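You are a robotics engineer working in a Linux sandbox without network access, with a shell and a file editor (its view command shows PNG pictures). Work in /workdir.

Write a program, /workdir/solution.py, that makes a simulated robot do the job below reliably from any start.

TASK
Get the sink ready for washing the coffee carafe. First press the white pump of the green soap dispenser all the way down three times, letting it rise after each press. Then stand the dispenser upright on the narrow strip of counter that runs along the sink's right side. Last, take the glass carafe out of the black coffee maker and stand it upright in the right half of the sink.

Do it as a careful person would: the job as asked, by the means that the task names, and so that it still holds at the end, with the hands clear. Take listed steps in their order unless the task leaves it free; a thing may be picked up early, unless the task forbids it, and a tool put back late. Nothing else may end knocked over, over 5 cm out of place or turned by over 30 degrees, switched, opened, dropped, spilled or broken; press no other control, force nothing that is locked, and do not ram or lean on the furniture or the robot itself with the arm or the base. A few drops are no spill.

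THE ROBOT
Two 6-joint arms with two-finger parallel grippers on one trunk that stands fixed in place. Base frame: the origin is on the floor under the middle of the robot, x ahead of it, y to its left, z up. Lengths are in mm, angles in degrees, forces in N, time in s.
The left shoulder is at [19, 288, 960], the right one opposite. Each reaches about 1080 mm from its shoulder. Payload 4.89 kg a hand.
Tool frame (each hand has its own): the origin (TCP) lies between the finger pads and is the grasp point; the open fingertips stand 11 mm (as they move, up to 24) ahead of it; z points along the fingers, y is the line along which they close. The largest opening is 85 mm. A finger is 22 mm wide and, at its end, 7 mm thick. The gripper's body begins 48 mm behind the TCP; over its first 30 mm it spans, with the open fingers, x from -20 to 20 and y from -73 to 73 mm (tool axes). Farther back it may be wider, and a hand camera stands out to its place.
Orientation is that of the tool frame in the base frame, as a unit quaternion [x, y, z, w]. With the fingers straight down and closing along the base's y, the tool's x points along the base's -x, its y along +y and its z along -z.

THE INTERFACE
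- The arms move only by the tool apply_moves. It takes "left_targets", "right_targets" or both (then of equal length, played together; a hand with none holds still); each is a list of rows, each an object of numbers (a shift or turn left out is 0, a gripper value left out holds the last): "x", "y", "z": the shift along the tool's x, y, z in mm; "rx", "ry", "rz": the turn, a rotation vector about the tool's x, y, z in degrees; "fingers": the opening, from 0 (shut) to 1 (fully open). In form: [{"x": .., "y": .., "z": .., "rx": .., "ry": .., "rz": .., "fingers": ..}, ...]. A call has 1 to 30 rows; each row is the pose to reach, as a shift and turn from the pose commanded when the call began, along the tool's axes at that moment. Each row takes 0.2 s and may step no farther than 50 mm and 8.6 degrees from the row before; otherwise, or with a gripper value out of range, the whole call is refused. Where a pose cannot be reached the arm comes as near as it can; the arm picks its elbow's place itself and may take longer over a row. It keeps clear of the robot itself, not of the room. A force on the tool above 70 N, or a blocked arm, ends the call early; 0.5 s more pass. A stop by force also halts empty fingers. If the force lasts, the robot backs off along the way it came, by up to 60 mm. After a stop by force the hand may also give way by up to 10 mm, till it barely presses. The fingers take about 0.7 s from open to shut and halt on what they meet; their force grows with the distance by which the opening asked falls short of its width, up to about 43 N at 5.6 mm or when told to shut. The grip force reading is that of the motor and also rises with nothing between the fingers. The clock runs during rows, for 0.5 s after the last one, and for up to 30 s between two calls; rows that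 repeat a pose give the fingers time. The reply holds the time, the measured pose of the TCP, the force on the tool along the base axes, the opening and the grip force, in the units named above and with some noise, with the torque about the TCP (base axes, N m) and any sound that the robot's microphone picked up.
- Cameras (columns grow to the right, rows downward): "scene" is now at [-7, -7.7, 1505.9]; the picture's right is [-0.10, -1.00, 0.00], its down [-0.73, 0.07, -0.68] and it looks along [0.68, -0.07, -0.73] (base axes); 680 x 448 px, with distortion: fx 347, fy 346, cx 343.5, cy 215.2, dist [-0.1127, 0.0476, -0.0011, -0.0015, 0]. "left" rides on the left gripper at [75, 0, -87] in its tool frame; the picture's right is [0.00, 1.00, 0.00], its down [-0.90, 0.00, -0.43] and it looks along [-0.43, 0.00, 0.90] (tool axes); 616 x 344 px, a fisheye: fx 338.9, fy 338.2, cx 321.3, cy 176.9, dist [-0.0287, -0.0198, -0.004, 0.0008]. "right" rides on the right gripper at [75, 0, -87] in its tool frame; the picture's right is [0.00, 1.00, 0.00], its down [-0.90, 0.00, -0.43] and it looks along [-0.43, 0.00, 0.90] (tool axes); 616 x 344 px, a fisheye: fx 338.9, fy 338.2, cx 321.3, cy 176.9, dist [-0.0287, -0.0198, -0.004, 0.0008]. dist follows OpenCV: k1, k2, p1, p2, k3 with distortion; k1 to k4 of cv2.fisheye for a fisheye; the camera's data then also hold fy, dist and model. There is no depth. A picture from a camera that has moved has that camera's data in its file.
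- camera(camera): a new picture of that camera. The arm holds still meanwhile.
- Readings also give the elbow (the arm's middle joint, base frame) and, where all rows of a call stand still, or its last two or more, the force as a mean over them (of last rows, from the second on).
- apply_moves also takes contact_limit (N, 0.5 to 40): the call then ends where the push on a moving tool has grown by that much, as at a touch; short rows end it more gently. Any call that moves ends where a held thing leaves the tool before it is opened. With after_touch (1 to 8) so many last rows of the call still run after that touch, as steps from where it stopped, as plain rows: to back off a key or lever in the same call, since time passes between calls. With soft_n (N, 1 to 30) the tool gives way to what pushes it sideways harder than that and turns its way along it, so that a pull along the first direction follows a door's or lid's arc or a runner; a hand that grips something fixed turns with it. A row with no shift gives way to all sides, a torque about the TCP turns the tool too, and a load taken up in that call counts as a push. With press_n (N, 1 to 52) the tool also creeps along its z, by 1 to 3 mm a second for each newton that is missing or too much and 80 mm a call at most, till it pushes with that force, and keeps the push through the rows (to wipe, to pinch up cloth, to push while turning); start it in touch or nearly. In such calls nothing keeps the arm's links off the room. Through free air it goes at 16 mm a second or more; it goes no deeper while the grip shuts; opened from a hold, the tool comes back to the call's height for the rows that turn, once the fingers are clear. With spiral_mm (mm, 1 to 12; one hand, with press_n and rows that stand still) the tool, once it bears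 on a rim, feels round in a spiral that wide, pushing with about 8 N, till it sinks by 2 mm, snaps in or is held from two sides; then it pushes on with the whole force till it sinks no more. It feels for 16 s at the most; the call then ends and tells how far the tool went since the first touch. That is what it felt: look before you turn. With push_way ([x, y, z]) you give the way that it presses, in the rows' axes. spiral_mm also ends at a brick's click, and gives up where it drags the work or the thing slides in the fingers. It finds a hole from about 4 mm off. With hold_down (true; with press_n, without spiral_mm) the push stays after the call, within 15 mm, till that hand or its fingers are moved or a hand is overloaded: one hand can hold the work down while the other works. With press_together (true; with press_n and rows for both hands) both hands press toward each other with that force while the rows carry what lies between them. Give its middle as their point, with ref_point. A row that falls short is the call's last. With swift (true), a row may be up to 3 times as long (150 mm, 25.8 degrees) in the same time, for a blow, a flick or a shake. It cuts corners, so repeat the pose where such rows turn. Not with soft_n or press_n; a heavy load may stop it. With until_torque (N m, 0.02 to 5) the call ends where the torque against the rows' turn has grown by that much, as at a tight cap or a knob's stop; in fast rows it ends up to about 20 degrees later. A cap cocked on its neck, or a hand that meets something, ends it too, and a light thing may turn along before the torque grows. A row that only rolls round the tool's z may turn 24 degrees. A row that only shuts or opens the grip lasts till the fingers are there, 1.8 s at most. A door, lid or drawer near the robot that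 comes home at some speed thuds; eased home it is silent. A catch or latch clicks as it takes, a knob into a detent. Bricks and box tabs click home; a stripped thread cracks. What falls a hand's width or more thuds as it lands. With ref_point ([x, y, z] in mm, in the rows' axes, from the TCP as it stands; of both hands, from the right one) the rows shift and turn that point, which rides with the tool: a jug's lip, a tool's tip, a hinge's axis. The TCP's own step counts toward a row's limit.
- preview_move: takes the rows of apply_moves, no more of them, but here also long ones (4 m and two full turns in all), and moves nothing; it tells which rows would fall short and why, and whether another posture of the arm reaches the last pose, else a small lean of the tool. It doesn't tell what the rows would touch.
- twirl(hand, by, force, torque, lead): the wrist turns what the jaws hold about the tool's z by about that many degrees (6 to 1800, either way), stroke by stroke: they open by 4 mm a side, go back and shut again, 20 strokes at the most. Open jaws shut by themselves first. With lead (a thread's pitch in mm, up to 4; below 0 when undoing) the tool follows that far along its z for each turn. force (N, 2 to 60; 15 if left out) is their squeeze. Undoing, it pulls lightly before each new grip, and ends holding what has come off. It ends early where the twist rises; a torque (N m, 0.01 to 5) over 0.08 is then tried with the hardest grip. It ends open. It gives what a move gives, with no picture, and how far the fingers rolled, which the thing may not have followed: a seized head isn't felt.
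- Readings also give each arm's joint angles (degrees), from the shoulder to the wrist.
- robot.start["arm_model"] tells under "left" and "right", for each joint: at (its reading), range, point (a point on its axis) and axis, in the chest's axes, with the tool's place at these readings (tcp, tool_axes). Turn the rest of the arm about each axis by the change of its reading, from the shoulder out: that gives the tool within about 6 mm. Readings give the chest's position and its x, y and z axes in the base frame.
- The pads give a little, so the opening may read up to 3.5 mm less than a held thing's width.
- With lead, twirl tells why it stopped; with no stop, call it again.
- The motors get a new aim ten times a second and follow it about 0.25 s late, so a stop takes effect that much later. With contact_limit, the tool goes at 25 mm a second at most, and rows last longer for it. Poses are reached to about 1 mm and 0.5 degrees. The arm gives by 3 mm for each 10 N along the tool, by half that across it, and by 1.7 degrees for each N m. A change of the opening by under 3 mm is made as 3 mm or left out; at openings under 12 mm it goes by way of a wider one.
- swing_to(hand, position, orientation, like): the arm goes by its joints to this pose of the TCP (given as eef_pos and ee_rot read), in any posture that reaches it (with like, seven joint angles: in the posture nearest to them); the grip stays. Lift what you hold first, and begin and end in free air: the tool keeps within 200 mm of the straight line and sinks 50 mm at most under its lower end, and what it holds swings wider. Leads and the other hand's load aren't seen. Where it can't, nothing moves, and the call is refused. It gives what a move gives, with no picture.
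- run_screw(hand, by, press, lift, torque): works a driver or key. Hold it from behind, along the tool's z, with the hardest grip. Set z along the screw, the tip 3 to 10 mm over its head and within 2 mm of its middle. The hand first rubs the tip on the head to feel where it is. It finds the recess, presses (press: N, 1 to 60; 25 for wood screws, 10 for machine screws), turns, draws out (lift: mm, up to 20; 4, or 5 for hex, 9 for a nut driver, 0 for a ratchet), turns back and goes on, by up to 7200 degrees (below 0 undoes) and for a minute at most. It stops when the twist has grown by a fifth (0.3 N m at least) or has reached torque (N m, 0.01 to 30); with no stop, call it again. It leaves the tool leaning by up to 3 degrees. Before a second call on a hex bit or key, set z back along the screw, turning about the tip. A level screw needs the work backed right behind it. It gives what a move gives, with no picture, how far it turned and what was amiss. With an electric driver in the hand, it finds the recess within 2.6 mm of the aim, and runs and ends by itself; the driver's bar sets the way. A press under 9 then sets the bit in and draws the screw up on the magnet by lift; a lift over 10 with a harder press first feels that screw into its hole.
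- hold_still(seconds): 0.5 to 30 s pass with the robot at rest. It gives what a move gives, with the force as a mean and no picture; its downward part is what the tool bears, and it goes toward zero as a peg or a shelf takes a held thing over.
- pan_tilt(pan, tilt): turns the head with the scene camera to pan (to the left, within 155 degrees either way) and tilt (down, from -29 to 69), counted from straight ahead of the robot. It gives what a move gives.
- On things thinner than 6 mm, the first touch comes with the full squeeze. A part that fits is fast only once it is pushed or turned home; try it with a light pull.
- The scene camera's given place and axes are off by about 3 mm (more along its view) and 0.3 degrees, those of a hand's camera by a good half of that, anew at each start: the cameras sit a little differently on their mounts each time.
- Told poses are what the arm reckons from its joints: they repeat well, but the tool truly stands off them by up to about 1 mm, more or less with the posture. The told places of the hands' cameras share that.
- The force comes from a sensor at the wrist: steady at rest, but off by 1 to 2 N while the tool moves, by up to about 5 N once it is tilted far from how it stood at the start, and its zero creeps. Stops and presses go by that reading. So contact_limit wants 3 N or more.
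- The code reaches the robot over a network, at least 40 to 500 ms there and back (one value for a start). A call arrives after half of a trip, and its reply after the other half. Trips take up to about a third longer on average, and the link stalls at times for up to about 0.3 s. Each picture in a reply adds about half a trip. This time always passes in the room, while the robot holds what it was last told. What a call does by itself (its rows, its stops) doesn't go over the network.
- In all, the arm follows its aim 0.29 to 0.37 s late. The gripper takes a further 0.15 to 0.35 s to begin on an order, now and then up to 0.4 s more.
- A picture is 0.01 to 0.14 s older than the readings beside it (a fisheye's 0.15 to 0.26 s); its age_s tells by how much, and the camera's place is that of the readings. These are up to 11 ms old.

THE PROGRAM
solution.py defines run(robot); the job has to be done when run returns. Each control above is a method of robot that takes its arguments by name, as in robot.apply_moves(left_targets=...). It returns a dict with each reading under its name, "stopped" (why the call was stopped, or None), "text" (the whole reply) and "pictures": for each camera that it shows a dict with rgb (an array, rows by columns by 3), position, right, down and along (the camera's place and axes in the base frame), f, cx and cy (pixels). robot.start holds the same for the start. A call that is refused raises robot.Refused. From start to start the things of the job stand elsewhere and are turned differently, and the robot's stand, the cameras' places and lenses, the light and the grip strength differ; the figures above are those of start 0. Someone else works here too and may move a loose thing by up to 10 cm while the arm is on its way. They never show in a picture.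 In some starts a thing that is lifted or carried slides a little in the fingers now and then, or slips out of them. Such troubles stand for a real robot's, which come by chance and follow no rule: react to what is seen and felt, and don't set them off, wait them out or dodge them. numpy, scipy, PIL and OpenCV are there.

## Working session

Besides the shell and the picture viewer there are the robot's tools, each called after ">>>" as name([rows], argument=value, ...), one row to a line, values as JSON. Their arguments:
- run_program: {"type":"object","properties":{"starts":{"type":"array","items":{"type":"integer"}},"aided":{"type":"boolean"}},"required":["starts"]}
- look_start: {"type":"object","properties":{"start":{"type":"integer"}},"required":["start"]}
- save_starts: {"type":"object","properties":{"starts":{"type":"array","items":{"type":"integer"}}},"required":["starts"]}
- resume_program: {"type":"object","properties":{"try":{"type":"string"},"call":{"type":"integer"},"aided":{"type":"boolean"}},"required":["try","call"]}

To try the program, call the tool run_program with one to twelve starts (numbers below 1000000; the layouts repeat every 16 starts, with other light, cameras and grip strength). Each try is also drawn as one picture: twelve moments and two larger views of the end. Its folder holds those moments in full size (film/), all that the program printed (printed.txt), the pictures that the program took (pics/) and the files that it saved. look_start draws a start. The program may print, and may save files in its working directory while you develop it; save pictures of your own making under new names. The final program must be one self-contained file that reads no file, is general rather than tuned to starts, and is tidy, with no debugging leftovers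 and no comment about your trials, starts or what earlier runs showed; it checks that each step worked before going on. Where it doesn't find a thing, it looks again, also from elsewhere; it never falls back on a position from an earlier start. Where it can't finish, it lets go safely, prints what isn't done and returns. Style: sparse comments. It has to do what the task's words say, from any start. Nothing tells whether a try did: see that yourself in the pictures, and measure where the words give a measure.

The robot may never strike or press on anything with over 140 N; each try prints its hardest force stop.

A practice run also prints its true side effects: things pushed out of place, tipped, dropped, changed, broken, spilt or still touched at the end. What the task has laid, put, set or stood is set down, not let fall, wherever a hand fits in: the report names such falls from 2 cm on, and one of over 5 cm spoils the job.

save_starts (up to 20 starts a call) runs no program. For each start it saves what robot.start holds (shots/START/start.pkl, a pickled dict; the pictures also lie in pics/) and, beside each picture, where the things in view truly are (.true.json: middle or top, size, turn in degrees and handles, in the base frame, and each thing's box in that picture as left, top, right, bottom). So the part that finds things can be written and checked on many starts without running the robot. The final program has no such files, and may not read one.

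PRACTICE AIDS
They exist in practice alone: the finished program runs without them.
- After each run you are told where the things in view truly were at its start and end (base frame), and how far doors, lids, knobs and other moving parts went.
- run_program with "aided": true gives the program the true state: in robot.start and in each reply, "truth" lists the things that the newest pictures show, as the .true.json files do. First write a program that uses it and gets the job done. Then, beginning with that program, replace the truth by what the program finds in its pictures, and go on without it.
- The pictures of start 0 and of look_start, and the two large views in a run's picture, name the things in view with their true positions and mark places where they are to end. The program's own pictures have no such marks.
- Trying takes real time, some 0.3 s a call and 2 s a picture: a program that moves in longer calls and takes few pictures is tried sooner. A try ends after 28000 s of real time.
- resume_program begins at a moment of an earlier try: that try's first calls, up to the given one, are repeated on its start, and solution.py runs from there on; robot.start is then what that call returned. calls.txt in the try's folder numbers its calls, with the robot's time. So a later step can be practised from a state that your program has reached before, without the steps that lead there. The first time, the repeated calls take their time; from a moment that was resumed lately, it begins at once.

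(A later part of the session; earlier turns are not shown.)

```bash
cd /workdir/dev; cat p4_job.py; cat p5_debug.py
```

```text
# ---------------------------------------------------------------- moving

ROW = ("x", "y", "z", "rx", "ry", "rz")
OPEN = 85.0


class Trouble(Exception):
    pass


def eased(corners, step):
    """Poses along the corners, at most a step apart, that start and end gently."""
    corners = np.array(corners)
    distance, angle = apart(corners[:-1], corners[1:])
    marks = np.r_[0, np.cumsum(np.maximum(distance, 6 * angle) + 1e-6)]
    done, stride, poses = 0.0, 0.0, []
    while done < marks[-1]:
        stride = min(stride + 8, step, max(np.sqrt(16 * (marks[-1] - done)) - 4, 2))
        done = min(done + stride, marks[-1])
        leg = min(np.searchsorted(marks, done), len(marks) - 1) - 1
        share = (done - marks[leg]) / (marks[leg + 1] - marks[leg])
        poses.append(between(corners[leg], corners[leg + 1], [share])[0])
    return np.array(poses + 2 * poses[-1:])


class Arm:
    def __init__(self, robot, hand, room):
        self.robot, self.hand, self.room, self.now = robot, hand, room, robot.start
        self.note(robot.start)
        # The open fingers' place in the picture tells how the camera sits on its mount.
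        view = View(robot.start["pictures"][hand])
        fit, quality = refine(OPEN_FINGERS, [view], self.tool, (3, 3, 3, 0, 0, 0), (12, 12, 8, 5, 3, 2.5))
        self.mount_error = -place(inverse(self.tool) @ fit) * (quality > 0.75)

    def note(self, reply):
        self.stopped = reply.get("stopped")
        turn = Rotation.from_quat(reply[self.hand + "_ee_rot"]).as_rotvec(degrees=True)
        self.tool = pose(reply[self.hand + "_eef_pos"], turn)
        self.opening = reply[self.hand + "_opening"]
        self.push_up = reply[self.hand + "_force"][2]
        self.room.things[self.hand] = arm_balls(self.hand, self.tool, self.opening)

    def send(self, poses, opening=None, **options):
        D = inverse(self.tool) @ poses
        rows = [dict(zip(ROW, map(float, row))) for row in np.column_stack([place(D), turn_of(D)])]
        if opening is not None:
            rows = [dict(row, fingers=opening / OPEN) for row in rows]
        self.note(self.robot.apply_moves(**{self.hand + "_targets": rows}, **options))
        return not self.stopped

    def follow(self, corners, step=40.0, opening=None, **options):
        poses = eased([self.tool, *corners], step)
        for part in np.array_split(poses, -(-len(poses) // 26)):
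            if not self.send(part, opening, **options):
                return False
            distance, angle = apart(self.tool, part[-1])
            if distance > 9 or angle > 1.8:
                return False
        return True

    def travel(self, goal, opening):
        corners = self.room.route(self.hand, self.tool, goal, max(opening, self.opening))
        return corners is not None and self.follow(corners, opening=opening)

    def grip(self, opening):
        self.send(np.array([self.tool] * 3), opening)

    def wait(self, seconds):
        self.note(self.robot.hold_still(seconds=seconds))

    def view(self, picture=None):
        picture = picture or self.robot.camera(camera=self.hand)["pictures"][self.hand]
        view = View(picture, self.tool[:3, :3] @ self.mount_error)
        view.hide_fingers(self.tool, self.opening)
        return view

    def go_to_best(self, poses, cost, opening, enough):
        merit = self.room.merit(self.hand, [poses], opening, enough=enough)
        distance, angle = apart(self.tool, poses)
        score = np.where(merit > 5, merit - cost - 0.01 * distance - 0.05 * angle, -np.inf)
        return any(score[k] > -np.inf and self.travel(poses[k], opening) for k in np.argsort(-score)[:4])

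    def aim_camera(self, target, pitch, distance, azimuths, used):
        """Turns the hand's camera on the target, away from the places already used."""
        azimuth, more, farther = grid(azimuths, (-10, 0, 10, 20, 30), (0, 0.2, 0.45))
        cameras = backed(pose(target) @ leaning(azimuth, pitch + more), distance * (1 + farther))
        cost = 0.4 * np.abs(more) + 40 * farther
        for camera in used:
            cost += 60 * np.exp(-(norm(place(cameras) - camera) / 120) ** 2)
        return self.go_to_best(cameras @ inverse(HAND_CAMERA), cost, OPEN, 50)

    def tuck_in(self):
        x, y, z, azimuth = grid(range(50, 401, 50), range(300, 701, 80), (1100, 1175, 1250), (0, 30, 60))
        side = SIDE[self.hand]
        poses = pose(vec(x, side * y, z)) @ leaning(side * azimuth, 0)
        return self.go_to_best(poses, 0.2 * norm(vec(x, y, z) - [200, 560, 1175]), OPEN, 100)


# ---------------------------------------------------------------- the two things

class Thing:
    """pose is where it was last seen or left; sure, whether it has stayed there since a look."""

    def __init__(self, room):
        self.room, self.pose, self.sure = room, None, False

    def settle(self, T, sure):
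        self.pose, self.sure = T, sure
        self.room.things[self.name] = moved_balls(T, self.solid)

    def in_kitchen(self):
        return place(inverse(self.room.kitchen) @ self.pose)

    def load(self, grip):
        """Its balls in the tool's frame, with room for sagging in the fingers."""
        sagged = self.solid[self.solid[:, 2] < 30] - [0, 0, 25, 0]
        return moved_balls(inverse(grip), np.vstack([self.solid, sagged]))

    def outlook(self, target):
        return 20, 340, range(-90, 91, 15)

    def way_out(self):
        return [raised(self.pose, 20), raised(self.pose, 55)]


class Dispenser(Thing):
    name, shape, solid = "dispenser", DISPENSER, DISPENSER_BALLS
    opening, widths, approach, way_in = 64.0, (27.0, 36.0), 70.0, (55,)
    haunts = [(50, 260, SINK_FLOOR), (50, 450, SINK_FLOOR), (50, 0, COUNTER)]

    def find(self, view):
        return find_dispenser(view, self.room.kitchen)

    def grips(self):
        G, lean, fit = collar_grips()
        return G, 0.15 * lean - 4 * np.minimum(fit, 3.5)

    def goals(self):
        x, yaw = grid((70, 90, 110), range(0, 360, 10))
        return self.room.kitchen @ upright(x, -3, COUNTER, yaw), -0.1 * x

    def leave(self, tool):
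        return backed(tool, self.approach)

    def arrived(self):
        x, y, z = self.in_kitchen()
        return abs(x) < 140 and abs(y + 3) < 25 and abs(z - COUNTER) < 5


class Carafe(Thing):
    name, shape, solid = "carafe", CARAFE, CARAFE_BALLS
    opening, widths, approach, way_in = 45.0, (9.0, 18.0), 60.0, (205, 130, 55)
    haunts = [(50, 260, SINK_FLOOR), (50, 0, COUNTER), (150, -350, COUNTER)]

    def find(self, view):
        x, y = grid(range(-30, 31, 4), range(-30, 31, 4))
        fit = find_carafe(view, carry(self.room.machine, vec(x, y, HOT_PLATE - COUNTER)), 4)
        if fit[1] > 0.55:
            return fit
        return find_carafe(view, standing_places(self.room.kitchen, 7), 7)

    def in_machine(self, at):
        return norm(at - carry(self.room.machine, [[0, 0, HOT_PLATE - COUNTER]])[0]) < 50

    def outlook(self, target):
        if self.in_machine(target):
            return 60, 320, yaw_of(self.room.machine) + np.arange(120, 271, 15)
        return 30, 380, range(-90, 91, 15)

    def grips(self):
        H, lean = handle_grips()
        return H, 0.2 * lean

    def goals(self):
        x, y, yaw = grid(range(0, 131, 20), (205, 224, 243), range(0, 360, 10))
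        return self.room.kitchen @ upright(x, y, SINK_FLOOR, yaw), 0.03 * np.hypot(x - 60, 3 * (y - 224))

    def way_out(self):
        if not self.in_machine(place(self.pose)):
            return super().way_out()
        handle = yaw_of(inverse(self.room.machine) @ self.pose)
        way = np.radians(yaw_of(self.room.machine) + np.clip(handle, -65, 65))
        out = pose(135 * vec(np.cos(way), np.sin(way), 0)) @ self.pose
        return [raised(self.pose, 10), raised(out, 10), raised(out, 35)]

    def leave(self, tool):
        return raised(tool, 110)

    def arrived(self):
        x, y, z = self.in_kitchen()
        return abs(x - 60) < 105 and abs(y - 224) < 45 and abs(z - SINK_FLOOR) < 5


# ---------------------------------------------------------------- the job

PRESSES, FULL_PRESS, HOVER = 3, 20.0, 15.0


class Job:
    def __init__(self, robot):
        self.robot, self.room = robot, Room()
        self.arm, self.idle = Arm(robot, "left", self.room), Arm(robot, "right", self.room)
        self.dispenser, self.carafe = Dispenser(self.room), Carafe(self.room)
        self.hand_views = [arm.view(robot.start["pictures"][arm.hand]) for arm in (self.arm, self.idle)]
        self.scene_views = [self.scene(robot.start["pictures"]["scene"])]
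        self.holding = False

    def scene(self, picture=None):
        view = View(picture or self.robot.camera(camera="scene")["pictures"]["scene"])
        for hand in SIDE:
            view.hide_balls(self.room.things[hand])
        return view

    def look_round(self, find, enough, what):
        for pan in (0, 40, -40, None):
            T, quality = find(self.hand_views + self.scene_views)
            if quality > enough:
                return T
            if pan is not None:
                self.robot.pan_tilt(pan=pan, tilt=42)
                self.scene_views.append(self.scene())
        raise Trouble("the %s wasn't found" % what)

    def survey(self):
        room = self.room
        room.kitchen = self.look_round(find_kitchen, 0.42, "sink")
        machine, quality = find_machine(self.hand_views + self.scene_views, room.kitchen)
        room.machine = machine if quality > 0.5 else None
        if not self.idle.tuck_in():
            raise Trouble("the right arm can't be put out of the way")
        self.scene_views.append(self.scene())
        room.machine = self.look_round(lambda views: find_machine(views, room.kitchen), 0.5, "coffee maker")
        self.carafe.settle(raised(room.machine, HOT_PLATE - COUNTER), False)
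        self.glimpse(self.dispenser, self.scene_views[-1])

    def glimpse(self, thing, view):
        T, quality = thing.find(view)
        if quality > 0.65:
            thing.settle(T, False)
        return quality > 0.65

    def refit_room(self, view):
        room = self.room
        self.hand_views.append(view)
        room.kitchen = refine(KITCHEN, self.hand_views[:5], room.kitchen, (8, 8, 0, 0, 0, 0.5),
                              (4, 3, 2.5), pivot=(0, 200, COUNTER))[0]

    def locate(self, thing):
        """Looks where the thing is thought to be, then from elsewhere and at other places."""
        used, haunts = [], itertools.cycle(carry(self.room.kitchen, thing.haunts))
        hunch = thing.pose is not None
        for attempt in range(8):
            target = place(thing.pose) if hunch else next(haunts)
            if self.arm.aim_camera(target + 70 * UP, *thing.outlook(target), used):
                view = self.arm.view()
                used.append(view.position)
                self.refit_room(view)
                T, quality = thing.find(view)
                if quality > 0.55:
                    thing.settle(T, view.shows(view.project(carry(T, thing.solid[:, :3]))).mean() > 0.8)
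                    if thing.sure:
                        return
                    hunch = True
                    continue
            hunch = self.glimpse(thing, self.scene()) or (hunch and attempt == 0)
        raise Trouble("the %s wasn't found standing" % thing.name)

    def still_there(self, thing):
        """A close look that trims the thing's place, or finds that it has gone."""
        T, quality = find_again(thing.shape, self.arm.view(), thing.pose)
        thing.sure = quality > 0.25 and apart(T, thing.pose)[0] < 8
        if thing.sure or quality > 0.5:
            thing.settle(T, thing.sure)
        return thing.sure

    def pump(self):
        arm, thing, presses = self.arm, self.dispenser, 0
        touches, lean = pump_touches()
        for _ in range(6):
            if not thing.sure:
                self.locate(thing)
            on_top = pose(place(raised(thing.pose, PUMP_TOP))) @ touches
            path = [raised(on_top, -16), raised(on_top, HOVER), backed(raised(on_top, HOVER), 50)]
            merit = self.room.merit(arm.hand, path, 0, ignore=[thing.name])
            best = np.where(merit > 0, merit - 0.25 * lean - 0.05 * apart(arm.tool, on_top)[1], -np.inf).argmax()
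            if merit[best] <= 0:
                raise Trouble("the pump is out of reach")
            if not (arm.travel(path[-1][best], 0) and self.still_there(thing)):
                continue
            while presses < PRESSES and self.press(touches[best]):
                presses += 1
            arm.follow([backed(arm.tool, 50)], 20)
            if presses == PRESSES:
                return
            thing.sure = False
        raise Trouble("the pump was pressed %d times" % presses)

    def press(self, touch):
        """One press, down to where the pump stops giving, and time for it to rise."""
        arm = self.arm

        def over_pump(height):
            return pose(place(raised(self.dispenser.pose, PUMP_TOP + height))) @ touch

        if not (arm.follow([over_pump(HOVER)], 5, contact_limit=5) and self.still_there(self.dispenser)):
            return False
        free = arm.push_up
        arm.follow([over_pump(HOVER / 2), over_pump(-PUMP_TRAVEL)], 5, contact_limit=FULL_PRESS)
        for _ in range(10):
            sunk = place(over_pump(0))[2] - place(arm.tool)[2]
            if arm.push_up - free > FULL_PRESS or sunk > PUMP_TRAVEL + 8:
                break
            arm.follow([raised(arm.tool, -3)], 3)
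        pressed = arm.push_up - free > FULL_PRESS and abs(sunk - PUMP_TRAVEL) < 6
        arm.follow([over_pump(HOVER + 10)], 8)
        arm.wait(2.0)
        return pressed

    def plan(self, thing):
        """A grip, a goal that this grip can serve, and the way there."""
        room, hand = self.room, self.arm.hand
        (grips, grip_cost), (goals, goal_cost), out = thing.grips(), thing.goals(), thing.way_out()
        held = thing.pose @ grips
        taking = room.merit(hand, [backed(held, thing.approach), held, *(T @ grips for T in out)],
                            thing.opening, ignore=[thing.name])
        grip_cost = grip_cost + 0.03 * apart(self.arm.tool, held)[1]
        goal_cost = goal_cost + 0.03 * apart(goals, thing.pose)[1]
        options = []
        for k in np.argsort(np.where(taking > 0, grip_cost - taking, np.inf))[:min(16, (taking > 0).sum())]:
            put = goals @ grips[k]
            merit = room.merit(hand, [put, thing.leave(put), *(raised(put, h) for h in thing.way_in)],
                               thing.opening, ignore=[thing.name])
            value = np.where(merit > 0, (merit + np.minimum(merit, taking[k])) / 2 - goal_cost - grip_cost[k], -np.inf)
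            options.append((value.max(), k, value.argmax()))
        for value, k, j in sorted(options, reverse=True)[:5]:
            if value > -np.inf:
                way_in = [raised(goals[j] @ grips[k], h) for h in thing.way_in]
                way = room.route(hand, out[-1] @ grips[k], way_in[0], thing.widths[1], thing.load(grips[k]), [thing.name])
                if way is not None:
                    return grips[k], goals[j], way + way_in[1:]
        raise Trouble("there is no way to move the " + thing.name)

    def holds(self, thing):
        return thing.widths[0] < self.arm.opening < thing.widths[1]

    def take(self, thing, grip):
        arm = self.arm
        if not (arm.travel(backed(thing.pose @ grip, thing.approach), thing.opening) and self.still_there(thing)):
            return False
        held = thing.pose @ grip
        if arm.follow([backed(held, thing.approach - 10), held], 5, contact_limit=6) and self.still_there(thing):
            arm.grip(0)
            if self.holds(thing):
                self.holding = True
                arm.follow([thing.way_out()[0] @ grip], 4)
                arm.wait(0.5)
                if self.holds(thing):
                    return True
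        self.release(thing, backed(arm.tool, thing.approach))
        return False

    def release(self, thing, retreat):
        self.arm.grip(thing.opening)
        self.holding = thing.sure = False
        self.arm.follow([retreat], 5, contact_limit=10)

    def convey(self, corners, step, **options):
        """Follows the corners with a load, going on if it has merely slid in the fingers."""
        arm = self.arm
        for _ in range(4):
            poses, width = eased([arm.tool, *corners], 5), arm.opening
            if arm.follow(corners, step, **options):
                return True
            if arm.opening < 4 or abs(arm.opening - width) < 2:
                return False
            corners = poses[min(apart(poses, arm.tool)[0].argmin() + 1, len(poses) - 1):]
        return False

    def set_down(self, thing, put):
        arm = self.arm
        arm.follow([raised(put, -15)], 2.5, contact_limit=4)
        if self.holds(thing) and place(arm.tool)[2] - place(put)[2] > 3:
            # It has tipped in the fingers and touches with one edge; a light push rights it.
            arm.follow([raised(put, -2)], 2, contact_limit=7)

    def shift(self, thing):
        arm = self.arm
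        for _ in range(7):
            if not thing.sure:
                self.locate(thing)
            if thing.arrived():
                return
            grip, goal, way = self.plan(thing)
            if not self.take(thing, grip):
                continue
            out = [T @ grip for T in thing.way_out()]
            if self.convey(out[1:], 5, contact_limit=10) and self.convey(way, 25):
                self.set_down(thing, goal @ grip)
                thing.settle(goal, False)
                self.release(thing, thing.leave(arm.tool))
            elif arm.opening < 4:
                self.holding = thing.sure = False
            else:
                poses = eased([*out, *way], 5)
                self.convey(poses[apart(poses, arm.tool)[0].argmin()::-1], 10)
                self.set_down(thing, thing.pose @ grip)
                self.release(thing, backed(arm.tool, thing.approach))
        raise Trouble("the %s wouldn't stay where it belongs" % thing.name)

    def recheck(self):
        self.dispenser.sure = False
        self.shift(self.dispenser)

    def let_go(self):
        """Stands a held thing on what is under it, and lifts the hand clear."""
        arm = self.arm
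        if self.holding:
            arm.follow([raised(arm.tool, -300)], 4, contact_limit=4)
            if arm.stopped:
                arm.grip(arm.opening + 30)
                arm.follow([backed(arm.tool, 60)], 5, contact_limit=10)


def run(robot):
    job = Job(robot)
    steps = [("press the pump three times", job.pump),
             ("stand the dispenser on the strip", lambda: job.shift(job.dispenser)),
             ("stand the carafe in the sink", lambda: job.shift(job.carafe)),
             ("check that the dispenser still stands on the strip", job.recheck)]
    try:
        job.survey()
        while steps:
            steps[0][1]()
            steps.pop(0)
        print("Done.")
    except (Trouble, robot.Refused) as trouble:
        print("Stopped: %s. Not done: %s." % (trouble, "; ".join(name for name, _ in steps)))
        job.let_go()


import pickle, time, traceback
TXT, LOG, STATE = [], [], {}
def say(*a): TXT.append(" ".join(map(str, a)))
def kpose(job, T):
    D = inverse(job.room.kitchen) @ T
    return f"{place(D)} yaw {yaw_of(D):.1f}"
def wrap(cls, name, after=None):
    f = getattr(cls, name)
    def g(self, *a, **k):
        STATE["d"] = STATE.get("d", 0) + 1
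        t = time.process_time()
        if cls is Job: STATE["tag"] = name; STATE["job"] = self
        try: r = f(self, *a, **k)
        finally: STATE["d"] -= 1
        say(" " * STATE["d"] + name, after(self, r, *a) if after else r, f"({time.process_time() - t:.1f}s)")
        return r
    setattr(cls, name, g)
def truth_of(name):
    t = STATE.get("truth", {}).get(name)
    return "" if t is None else f"[{t['centre']} yaw {t.get('yaw')} tilt {t.get('tilt')} {t.get('foot_top_z', t.get('now'))}]"
NAMES = {"dispenser": "soap dispenser", "carafe": "coffee carafe"}
def seen(job, r, thing, *a):
    return f"{thing.name} {r} " + ("" if thing.pose is None else f"{place(thing.pose)} {yaw_of(thing.pose):.0f} K {kpose(job, thing.pose)} {truth_of(NAMES[thing.name])}")
for n in ("locate", "still_there", "take", "shift", "glimpse", "release", "set_down"): wrap(Job, n, seen)
wrap(Job, "survey", lambda j, r: f"K {place(j.room.kitchen)} {yaw_of(j.room.kitchen):.1f} M {kpose(j, j.room.machine)} mount {j.arm.mount_error}")
wrap(Job, "press"); wrap(Job, "pump"); wrap(Job, "convey")
def planned(j, r, thing):
    g, goal, way = r
    m = lambda T: j.room.merit(j.arm.hand, [T[None]], thing.opening, ignore=[thing.name], enough=99)[0].round()
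    T = eased([thing.way_out()[-1] @ g, *way], 10)
    gap, slack = j.room.clearance(j.arm.hand, T, thing.widths[1], thing.load(g), [thing.name])
    return f"lean {180 - tilt_of(g):.0f} at {place(g)} goal {kpose(j, goal)} merit {m(thing.pose @ g)} {m(goal @ g)} way gap {gap.min():.0f} slack {slack.min():.0f}"
wrap(Job, "plan", planned)
wrap(Room, "route", lambda s, r, *a: None if r is None else len(r))
for c in (Dispenser, Carafe): wrap(c, "find", lambda s, r, *a: f"q {r[1]:.2f}")
_again = find_again
def find_again(*a):
    r = _again(*a); say("      again q %.2f shift %s" % (r[1], place(r[0]) - place(a[2]))); return r
_fk, _fm = find_kitchen, find_machine
def find_kitchen(*a):
    r = _fk(*a); say("      kitchen q %.2f" % r[1]); return r
def find_machine(*a):
    r = _fm(*a); say("      machine q %.2f" % r[1]); return r
_view = Arm.view
def view(self, picture=None):
    v = _view(self, picture)
    LOG.append(dict(n=len(LOG), hand=self.hand, pic=v.picture, truth=STATE.get("last"), tool=self.tool, opening=self.opening, tag=STATE.get("tag", "start"), shift=self.tool[:3, :3] @ self.mount_error))
    say("      picture", len(LOG) - 1)
    return v
Arm.view = view
class Spy:
    def __init__(self, robot): self.r = robot; self.start = robot.start; self.Refused = robot.Refused; self.keys = set(); self.n = 0
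    def __getattr__(self, name):
        def call(**k):
            r = getattr(self.r, name)(**k); self.n += 1
            STATE["last"] = r.get("truth")
            for t in r.get("truth") or []: STATE.setdefault("truth", {})[t["name"]] = t
            for key in r:
                if key not in self.keys: self.keys.add(key); STATE.setdefault("keys", []).append(key)
            if name in ("apply_moves", "hold_still"):
                h = "right" if "right_targets" in k else "left"
                extra = [l for l in r["text"].split("\n") if not l.startswith(("left", "right", "t:", "chest", "head", "stopped"))]
                job = STATE.get("job"); tr = ""
                if job and job.holding: tr = truth_of("coffee carafe" if r["left_opening"] < 18 and job.dispenser.arrived() else "soap dispenser")
                if STATE.get("tag") in ("press", "still_there") and r["left_opening"] < 3: tr = truth_of("soap dispenser pump").split("None ")[-1]
                say(f"        #{self.n} t {r['t']} {h[0]} n{len(k.get(h + '_targets', []))} cl {k.get('contact_limit', '-')} at {np.array(r[h + '_eef_pos'])} F {np.array(r[h + '_force'])} o {r[h + '_opening']}", tr, ("STOP " + r["stopped"][:110]) if r["stopped"] else "", extra or "")
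            return r
        return call
_run = run
def run(robot):
    np.set_printoptions(precision=1, suppress=True)
    try: _run(Spy(robot))
    except Exception: say(traceback.format_exc()); print(traceback.format_exc()[-600:])
    finally:
        say(STATE.get("keys"))
        open("log.txt", "w").write("\n".join(TXT) + "\n")
        pickle.dump(LOG, open("log.pkl", "wb"))
```

>>> run_program(starts=[9,10,12,30,15,6,8], aided=true)

```text
start 9: the program ran to its end; ended at 167 s after 70 calls; force stops 0; side effects: none; picture: runs/009_start9/film.png
truly, at the start (base frame, mm): soap dispenser pump middle [581.0, 659.0, 918.0], slid to -0.0 (shut 0.0, open 13.0); soap dispenser middle [587.0, 651.0, 828.0], turned -56.0 degrees; sink counter top [580.0, 465.0, 910.0], turned -90.0 degrees; coffee carafe middle [777.0, 185.0, 997.0], turned -177.0 degrees
truly, at the end (base frame, mm): soap dispenser pump middle [683.0, 469.0, 1068.0], slid to -0.0 (shut 0.0, open 13.0); soap dispenser middle [690.0, 462.0, 978.0], turned -49.0 degrees; sink counter top [580.0, 465.0, 910.0], turned -90.0 degrees; coffee carafe middle [645.0, 705.0, 815.0], turned 130.0 degrees; kitchen sink top [640.0, 689.0, 760.0], turned -90.0 degrees; lid middle [875.0, 472.0, 1153.0], turned -75.0 degrees; lid middle [880.0, 585.0, 1096.0], turned -80.0 degrees; paper towel roll middle [825.0, 355.0, 1057.0], turned -90.0 degrees; soap refill bottle middle [875.0, 472.0, 1034.0], turned -75.0 degrees; drip coffee maker plug middle [932.0, 432.0, 1255.0], turned -90.0 degrees; dish soap bottle middle [880.0, 585.0, 1007.0], turned -80.0 degrees; drip coffee maker cord middle [896.0, 333.0, 1055.0]; coffee maker switch middle [760.0, 256.0, 927.0], turned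 to -0.0 degrees (shut 0.0, open 14.0); sink stopper middle [882.0, 700.0, 932.0], turned -90.0 degrees; coffee maker lid middle [815.0, 156.0, 1161.0], turned to -0.0 degrees (shut 0.0, open 58.0)
truly, parts that move: soap dispenser pump slides from 0 (shut) to 13 (open) mm: -0 at the start, -0 to 13 on the way, -0 at the end; faucet lever turns from 0 (shut) to 28 (open) degrees: -0 at the start, -0 to -0 on the way, -0 at the end; coffee maker switch turns from 0 (shut) to 14 (open) degrees: -0 at the start, -0 to -0 on the way, -0 at the end; coffee maker lid turns from 0 (shut) to 58 (open) degrees: -0 at the start, -0 to -0 on the way, -0 at the end
Done.

start 10: the program ran to its end; ended at 172 s after 70 calls; force stops 0; side effects: none; picture: runs/009_start10/film.png
truly, at the start (base frame, mm): soap dispenser pump middle [562.0, 679.0, 918.0], slid to -0.0 (shut 0.0, open 13.0); soap dispenser middle [572.0, 681.0, 828.0], turned 11.0 degrees; sink counter top [580.0, 465.0, 910.0], turned -90.0 degrees; coffee carafe middle [777.0, 185.0, 997.0], turned -177.0 degrees; kitchen sink top [640.0, 689.0, 760.0], turned -90.0 degrees; coffee maker lid middle [815.0, 156.0, 1161.0], turned to -0.0 degrees (shut 0.0, open 58.0); drip coffee maker middle [813.0, 157.0, 1032.0], turned -152.0 degrees; paper towel roll middle [825.0, 355.0, 1057.0], turned -90.0 degrees; lid middle [875.0, 472.0, 1153.0], turned -75.0 degrees
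truly, at the end (base frame, mm): soap dispenser pump middle [680.0, 464.0, 1068.0], slid to -0.0 (shut 0.0, open 13.0); soap dispenser middle [689.0, 460.0, 978.0], turned -20.0 degrees; sink counter top [580.0, 465.0, 910.0], turned -90.0 degrees; coffee carafe middle [649.0, 704.0, 815.0], turned 133.0 degrees; lid middle [875.0, 472.0, 1153.0], turned -75.0 degrees; lid middle [880.0, 585.0, 1096.0], turned -80.0 degrees; paper towel roll middle [825.0, 355.0, 1057.0], turned -90.0 degrees; soap refill bottle middle [875.0, 472.0, 1034.0], turned -75.0 degrees; drip coffee maker plug middle [932.0, 432.0, 1255.0], turned -90.0 degrees; dish soap bottle middle [880.0, 585.0, 1007.0], turned -80.0 degrees; drip coffee maker cord middle [896.0, 333.0, 1055.0]; coffee maker switch middle [760.0, 256.0, 927.0], turned to -0.0 degrees (shut 0.0, open 14.0); sink stopper middle [882.0, 700.0, 932.0], turned -90.0 degrees; coffee maker lid middle [815.0, 156.0, 1161.0], turned to -0.0 degrees (shut 0.0, open 58.0)
truly, parts that move: soap dispenser pump slides from 0 (shut) to 13 (open) mm: -0 at the start, -0 to 13 on the way, -0 at the end; coffee maker lid turns from 0 (shut) to 58 (open) degrees: -0 at the start, -0 to -0 on the way, -0 at the end; coffee maker switch turns from 0 (shut) to 14 (open) degrees: -0 at the start, -0 to -0 on the way, -0 at the end; faucet lever turns from 0 (shut) to 28 (open) degrees: -0 at the start, -0 to -0 on the way, -0 at the end
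Done.

start 12: the program ran to its end; ended at 203 s after 73 calls; force stops 0; side effects: none; picture: runs/009_start12/film.png
truly, at the start (base frame, mm): soap dispenser pump middle [891.0, 62.0, 918.0], slid to -0.0 (shut 0.0, open 13.0); soap dispenser middle [895.0, 71.0, 828.0], turned 66.0 degrees; sink counter top [774.0, -117.0, 910.0], turned -135.0 degrees; coffee carafe middle [716.0, -454.0, 997.0], turned 138.0 degrees; kitchen sink top [975.0, -1.0, 760.0], turned -135.0 degrees; coffee maker lid middle [722.0, -501.0, 1161.0], turned to -0.0 degrees (shut 0.0, open 58.0)
truly, at the end (base frame, mm): soap dispenser pump middle [828.0, -174.0, 1068.0], slid to -0.0 (shut 0.0, open 13.0); soap dispenser middle [827.0, -164.0, 978.0], turned 97.0 degrees; sink counter top [774.0, -117.0, 910.0], turned -135.0 degrees; coffee carafe middle [997.0, -38.0, 815.0], turned 116.0 degrees; kitchen sink top [975.0, -1.0, 760.0], turned -135.0 degrees; paper towel roll middle [870.0, -368.0, 1057.0], turned -135.0 degrees; lid middle [988.0, -320.0, 1153.0], turned -120.0 degrees; lid middle [1071.0, -244.0, 1096.0], turned -125.0 degrees; soap refill bottle middle [988.0, -320.0, 1034.0], turned -120.0 degrees; coffee maker switch middle [754.0, -392.0, 927.0], turned to -0.0 degrees (shut 0.0, open 14.0); drip coffee maker cord middle [904.0, -433.0, 1055.0]; dish soap bottle middle [1071.0, -244.0, 1007.0], turned -125.0 degrees; coffee maker lid middle [722.0, -501.0, 1161.0], turned to -0.0 degrees (shut 0.0, open 58.0); drip coffee maker plug middle [1000.0, -389.0, 1255.0], turned -135.0 degrees
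truly, parts that move: soap dispenser pump slides from 0 (shut) to 13 (open) mm: -0 at the start, -0 to 13 on the way, -0 at the end; coffee maker lid turns from 0 (shut) to 58 (open) degrees: -0 at the start, -0 to -0 on the way, -0 at the end; faucet lever turns from 0 (shut) to 28 (open) degrees: -0 at the start, -0 to -0 on the way, -0 at the end; coffee maker switch turns from 0 (shut) to 14 (open) degrees: -0 at the start, -0 to -0 on the way, -0 at the end; outlet test button slides from 0 (shut) to 3 (open) mm: -0 at the start, -0 to -0 on the way, -0 at the end
Done.

start 30: the program ran to its end; ended at 179 s after 73 calls; force stops 0; side effects: none; picture: runs/009_start30/film.png
truly, at the start (base frame, mm): soap dispenser pump middle [1013.0, 144.0, 918.0], slid to -0.0 (shut 0.0, open 13.0); soap dispenser middle [1022.0, 139.0, 828.0], turned -29.0 degrees; sink counter top [774.0, -46.0, 910.0], turned -135.0 degrees; coffee carafe middle [716.0, -383.0, 997.0], turned 138.0 degrees; kitchen sink top [975.0, 70.0, 760.0], turned -135.0 degrees; coffee maker lid middle [722.0, -430.0, 1161.0], turned to -0.0 degrees (shut 0.0, open 58.0); drip coffee maker middle [722.0, -429.0, 1032.0], turned 163.0 degrees; coffee maker switch middle [754.0, -321.0, 927.0], turned to -0.0 degrees (shut 0.0, open 14.0)
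truly, at the end (base frame, mm): soap dispenser pump middle [840.0, -121.0, 1068.0], slid to -0.0 (shut 0.0, open 13.0); soap dispenser middle [848.0, -126.0, 978.0], turned -35.0 degrees; sink counter top [774.0, -46.0, 910.0], turned -135.0 degrees; coffee carafe middle [999.0, 24.0, 815.0], turned 109.0 degrees; kitchen sink top [975.0, 70.0, 760.0], turned -135.0 degrees; paper towel roll middle [870.0, -297.0, 1057.0], turned -135.0 degrees; lid middle [988.0, -249.0, 1153.0], turned -120.0 degrees; coffee maker switch middle [754.0, -321.0, 927.0], turned to -0.0 degrees (shut 0.0, open 14.0); soap refill bottle middle [988.0, -249.0, 1034.0], turned -120.0 degrees; coffee maker lid middle [722.0, -430.0, 1161.0], turned to -0.0 degrees (shut 0.0, open 58.0); drip coffee maker cord middle [904.0, -363.0, 1055.0]; lid middle [1071.0, -173.0, 1096.0], turned -125.0 degrees; drip coffee maker plug middle [1000.0, -318.0, 1255.0], turned -135.0 degrees; dish soap bottle middle [1071.0, -173.0, 1007.0], turned -125.0 degrees; drip coffee maker middle [722.0, -429.0, 1032.0], turned 163.0 degrees; small skillet middle [633.0, -682.0, 1229.0], turned -135.0 degrees
truly, parts that move: soap dispenser pump slides from 0 (shut) to 13 (open) mm: -0 at the start, -0 to 13 on the way, -0 at the end; coffee maker lid turns from 0 (shut) to 58 (open) degrees: -0 at the start, -0 to -0 on the way, -0 at the end; coffee maker switch turns from 0 (shut) to 14 (open) degrees: -0 at the start, -0 to -0 on the way, -0 at the end; faucet lever turns from 0 (shut) to 28 (open) degrees: -0 at the start, -0 to -0 on the way, -0 at the end; outlet reset button slides from 0 (shut) to 3 (open) mm: 3 at the start, 3 to 3 on the way, 3 at the end; outlet test button slides from 0 (shut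) to 3 (open) mm: -0 at the start, -0 to -0 on the way, -0 at the end
Done.

start 15: the program ran to its end; ended at 178 s after 77 calls; force stops 0; side effects: none; picture: runs/009_start15/film.png
truly, at the start (base frame, mm): soap dispenser pump middle [932.0, 83.0, 918.0], slid to -0.0 (shut 0.0, open 13.0); soap dispenser middle [931.0, 93.0, 828.0], turned 97.0 degrees; sink counter top [739.0, -152.0, 910.0], turned -135.0 degrees; coffee carafe middle [681.0, -489.0, 997.0], turned 138.0 degrees; kitchen sink top [940.0, -36.0, 760.0], turned -135.0 degrees; coffee maker lid middle [687.0, -536.0, 1161.0], turned to -0.0 degrees (shut 0.0, open 58.0); paper towel roll middle [834.0, -403.0, 1057.0], turned -135.0 degrees; coffee maker switch middle [719.0, -427.0, 927.0], turned to -0.0 degrees (shut 0.0, open 14.0); drip coffee maker middle [686.0, -535.0, 1032.0], turned 163.0 degrees
truly, at the end (base frame, mm): soap dispenser pump middle [792.0, -216.0, 1068.0], slid to -0.0 (shut 0.0, open 13.0); soap dispenser middle [787.0, -207.0, 978.0], turned 119.0 degrees; sink counter top [739.0, -152.0, 910.0], turned -135.0 degrees; coffee carafe middle [964.0, -47.0, 815.0], turned 105.0 degrees; kitchen sink top [940.0, -36.0, 760.0], turned -135.0 degrees; paper towel roll middle [834.0, -403.0, 1057.0], turned -135.0 degrees; lid middle [953.0, -355.0, 1153.0], turned -120.0 degrees; lid middle [1036.0, -279.0, 1096.0], turned -125.0 degrees; soap refill bottle middle [953.0, -355.0, 1034.0], turned -120.0 degrees; dish soap bottle middle [1036.0, -279.0, 1007.0], turned -125.0 degrees; coffee maker switch middle [719.0, -427.0, 927.0], turned to -0.0 degrees (shut 0.0, open 14.0); drip coffee maker cord middle [869.0, -469.0, 1055.0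]; small skillet middle [597.0, -788.0, 1229.0], turned -135.0 degrees; drip coffee maker plug middle [965.0, -424.0, 1255.0], turned -135.0 degrees
truly, parts that move: soap dispenser pump slides from 0 (shut) to 13 (open) mm: -0 at the start, -0 to 13 on the way, -0 at the end; coffee maker lid turns from 0 (shut) to 58 (open) degrees: -0 at the start, -0 to -0 on the way, -0 at the end; coffee maker switch turns from 0 (shut) to 14 (open) degrees: -0 at the start, -0 to -0 on the way, -0 at the end; mug cabinet right door turns from 0 (shut) to 105 (open) degrees: 0 at the start, 0 to 0 on the way, 0 at the end; faucet lever turns from 0 (shut) to 28 (open) degrees: -0 at the start, -0 to -0 on the way, -0 at the end; outlet test button slides from 0 (shut) to 3 (open) mm: -0 at the start, -0 to -0 on the way, -0 at the end
Done.

start 6: the program ran to its end; ended at 193 s after 73 calls; force stops 0; side effects: none; picture: runs/009_start6/film.png
truly, at the start (base frame, mm): soap dispenser pump middle [637.0, 628.0, 918.0], slid to -0.0 (shut 0.0, open 13.0); soap dispenser middle [642.0, 620.0, 828.0], turned -58.0 degrees; sink counter top [530.0, 415.0, 910.0], turned -90.0 degrees; coffee carafe middle [727.0, 135.0, 997.0], turned -177.0 degrees; kitchen sink top [590.0, 639.0, 760.0], turned -90.0 degrees; coffee maker lid middle [765.0, 106.0, 1161.0], turned to -0.0 degrees (shut 0.0, open 58.0); drip coffee maker middle [763.0, 107.0, 1032.0], turned -152.0 degrees
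truly, at the end (base frame, mm): soap dispenser pump middle [635.0, 417.0, 1068.0], slid to -0.0 (shut 0.0, open 13.0); soap dispenser middle [641.0, 409.0, 978.0], turned -52.0 degrees; sink counter top [530.0, 415.0, 910.0], turned -90.0 degrees; coffee carafe middle [581.0, 657.0, 815.0], turned 121.0 degrees; kitchen sink top [590.0, 639.0, 760.0], turned -90.0 degrees; lid middle [825.0, 422.0, 1153.0], turned -75.0 degrees; lid middle [830.0, 535.0, 1096.0], turned -80.0 degrees; paper towel roll middle [775.0, 305.0, 1057.0], turned -90.0 degrees; soap refill bottle middle [825.0, 422.0, 1034.0], turned -75.0 degrees; drip coffee maker plug middle [882.0, 382.0, 1255.0], turned -90.0 degrees; dish soap bottle middle [830.0, 535.0, 1007.0], turned -80.0 degrees; outlet test button middle [896.0, 412.0, 1267.0], slid to -0.0 (shut 0.0, open 3.0); drip coffee maker cord middle [846.0, 282.0, 1055.0]; sink stopper middle [832.0, 650.0, 932.0], turned -90.0 degrees; coffee maker switch middle [711.0, 206.0, 927.0], turned to -0.0 degrees (shut 0.0, open 14.0); coffee maker lid middle [765.0, 106.0, 1161.0], turned to -0.0 degrees (shut 0.0, open 58.0)
truly, parts that move: soap dispenser pump slides from 0 (shut) to 13 (open) mm: -0 at the start, -0 to 13 on the way, -0 at the end; coffee maker lid turns from 0 (shut) to 58 (open) degrees: -0 at the start, -0 to -0 on the way, -0 at the end; faucet lever turns from 0 (shut) to 28 (open) degrees: -0 at the start, -0 to -0 on the way, -0 at the end; coffee maker switch turns from 0 (shut) to 14 (open) degrees: -0 at the start, -0 to -0 on the way, -0 at the end; outlet test button slides from 0 (shut) to 3 (open) mm: -0 at the start, -0 to -0 on the way, -0 at the end
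Done.

start 8: the program ran to its end; ended at 182 s after 71 calls; force stops 0; side effects: none; picture: runs/009_start8/film.png
truly, at the start (base frame, mm): soap dispenser pump middle [683.0, 675.0, 918.0], slid to -0.0 (shut 0.0, open 13.0); soap dispenser middle [684.0, 665.0, 828.0], turned -86.0 degrees; sink counter top [530.0, 465.0, 910.0], turned -90.0 degrees; coffee carafe middle [727.0, 185.0, 997.0], turned -177.0 degrees; coffee maker lid middle [765.0, 156.0, 1161.0], turned to -0.0 degrees (shut 0.0, open 58.0)
truly, at the end (base frame, mm): soap dispenser pump middle [639.0, 471.0, 1068.0], slid to -0.0 (shut 0.0, open 13.0); soap dispenser middle [640.0, 461.0, 978.0], turned -83.0 degrees; sink counter top [530.0, 465.0, 910.0], turned -90.0 degrees; coffee carafe middle [597.0, 704.0, 815.0], turned 130.0 degrees; kitchen sink top [590.0, 689.0, 760.0], turned -90.0 degrees; lid middle [825.0, 472.0, 1153.0], turned -75.0 degrees; lid middle [830.0, 585.0, 1096.0], turned -80.0 degrees; paper towel roll middle [775.0, 355.0, 1057.0], turned -90.0 degrees; soap refill bottle middle [825.0, 472.0, 1034.0], turned -75.0 degrees; drip coffee maker plug middle [882.0, 432.0, 1255.0], turned -90.0 degrees; dish soap bottle middle [830.0, 585.0, 1007.0], turned -80.0 degrees; drip coffee maker cord middle [846.0, 332.0, 1055.0]; coffee maker switch middle [711.0, 256.0, 927.0], turned to -0.0 degrees (shut 0.0, open 14.0); sink stopper middle [832.0, 700.0, 932.0], turned -90.0 degrees; coffee maker lid middle [765.0, 156.0, 1161.0], turned to -0.0 degrees (shut 0.0, open 58.0)
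truly, parts that move: soap dispenser pump slides from 0 (shut) to 13 (open) mm: -0 at the start, -0 to 13 on the way, -0 at the end; coffee maker lid turns from 0 (shut) to 58 (open) degrees: -0 at the start, -0 to -0 on the way, -0 at the end; faucet lever turns from 0 (shut) to 28 (open) degrees: -0 at the start, -0 to -0 on the way, -0 at the end; coffee maker switch turns from 0 (shut) to 14 (open) degrees: -0 at the start, -0 to -0 on the way, -0 at the end
Done.
```

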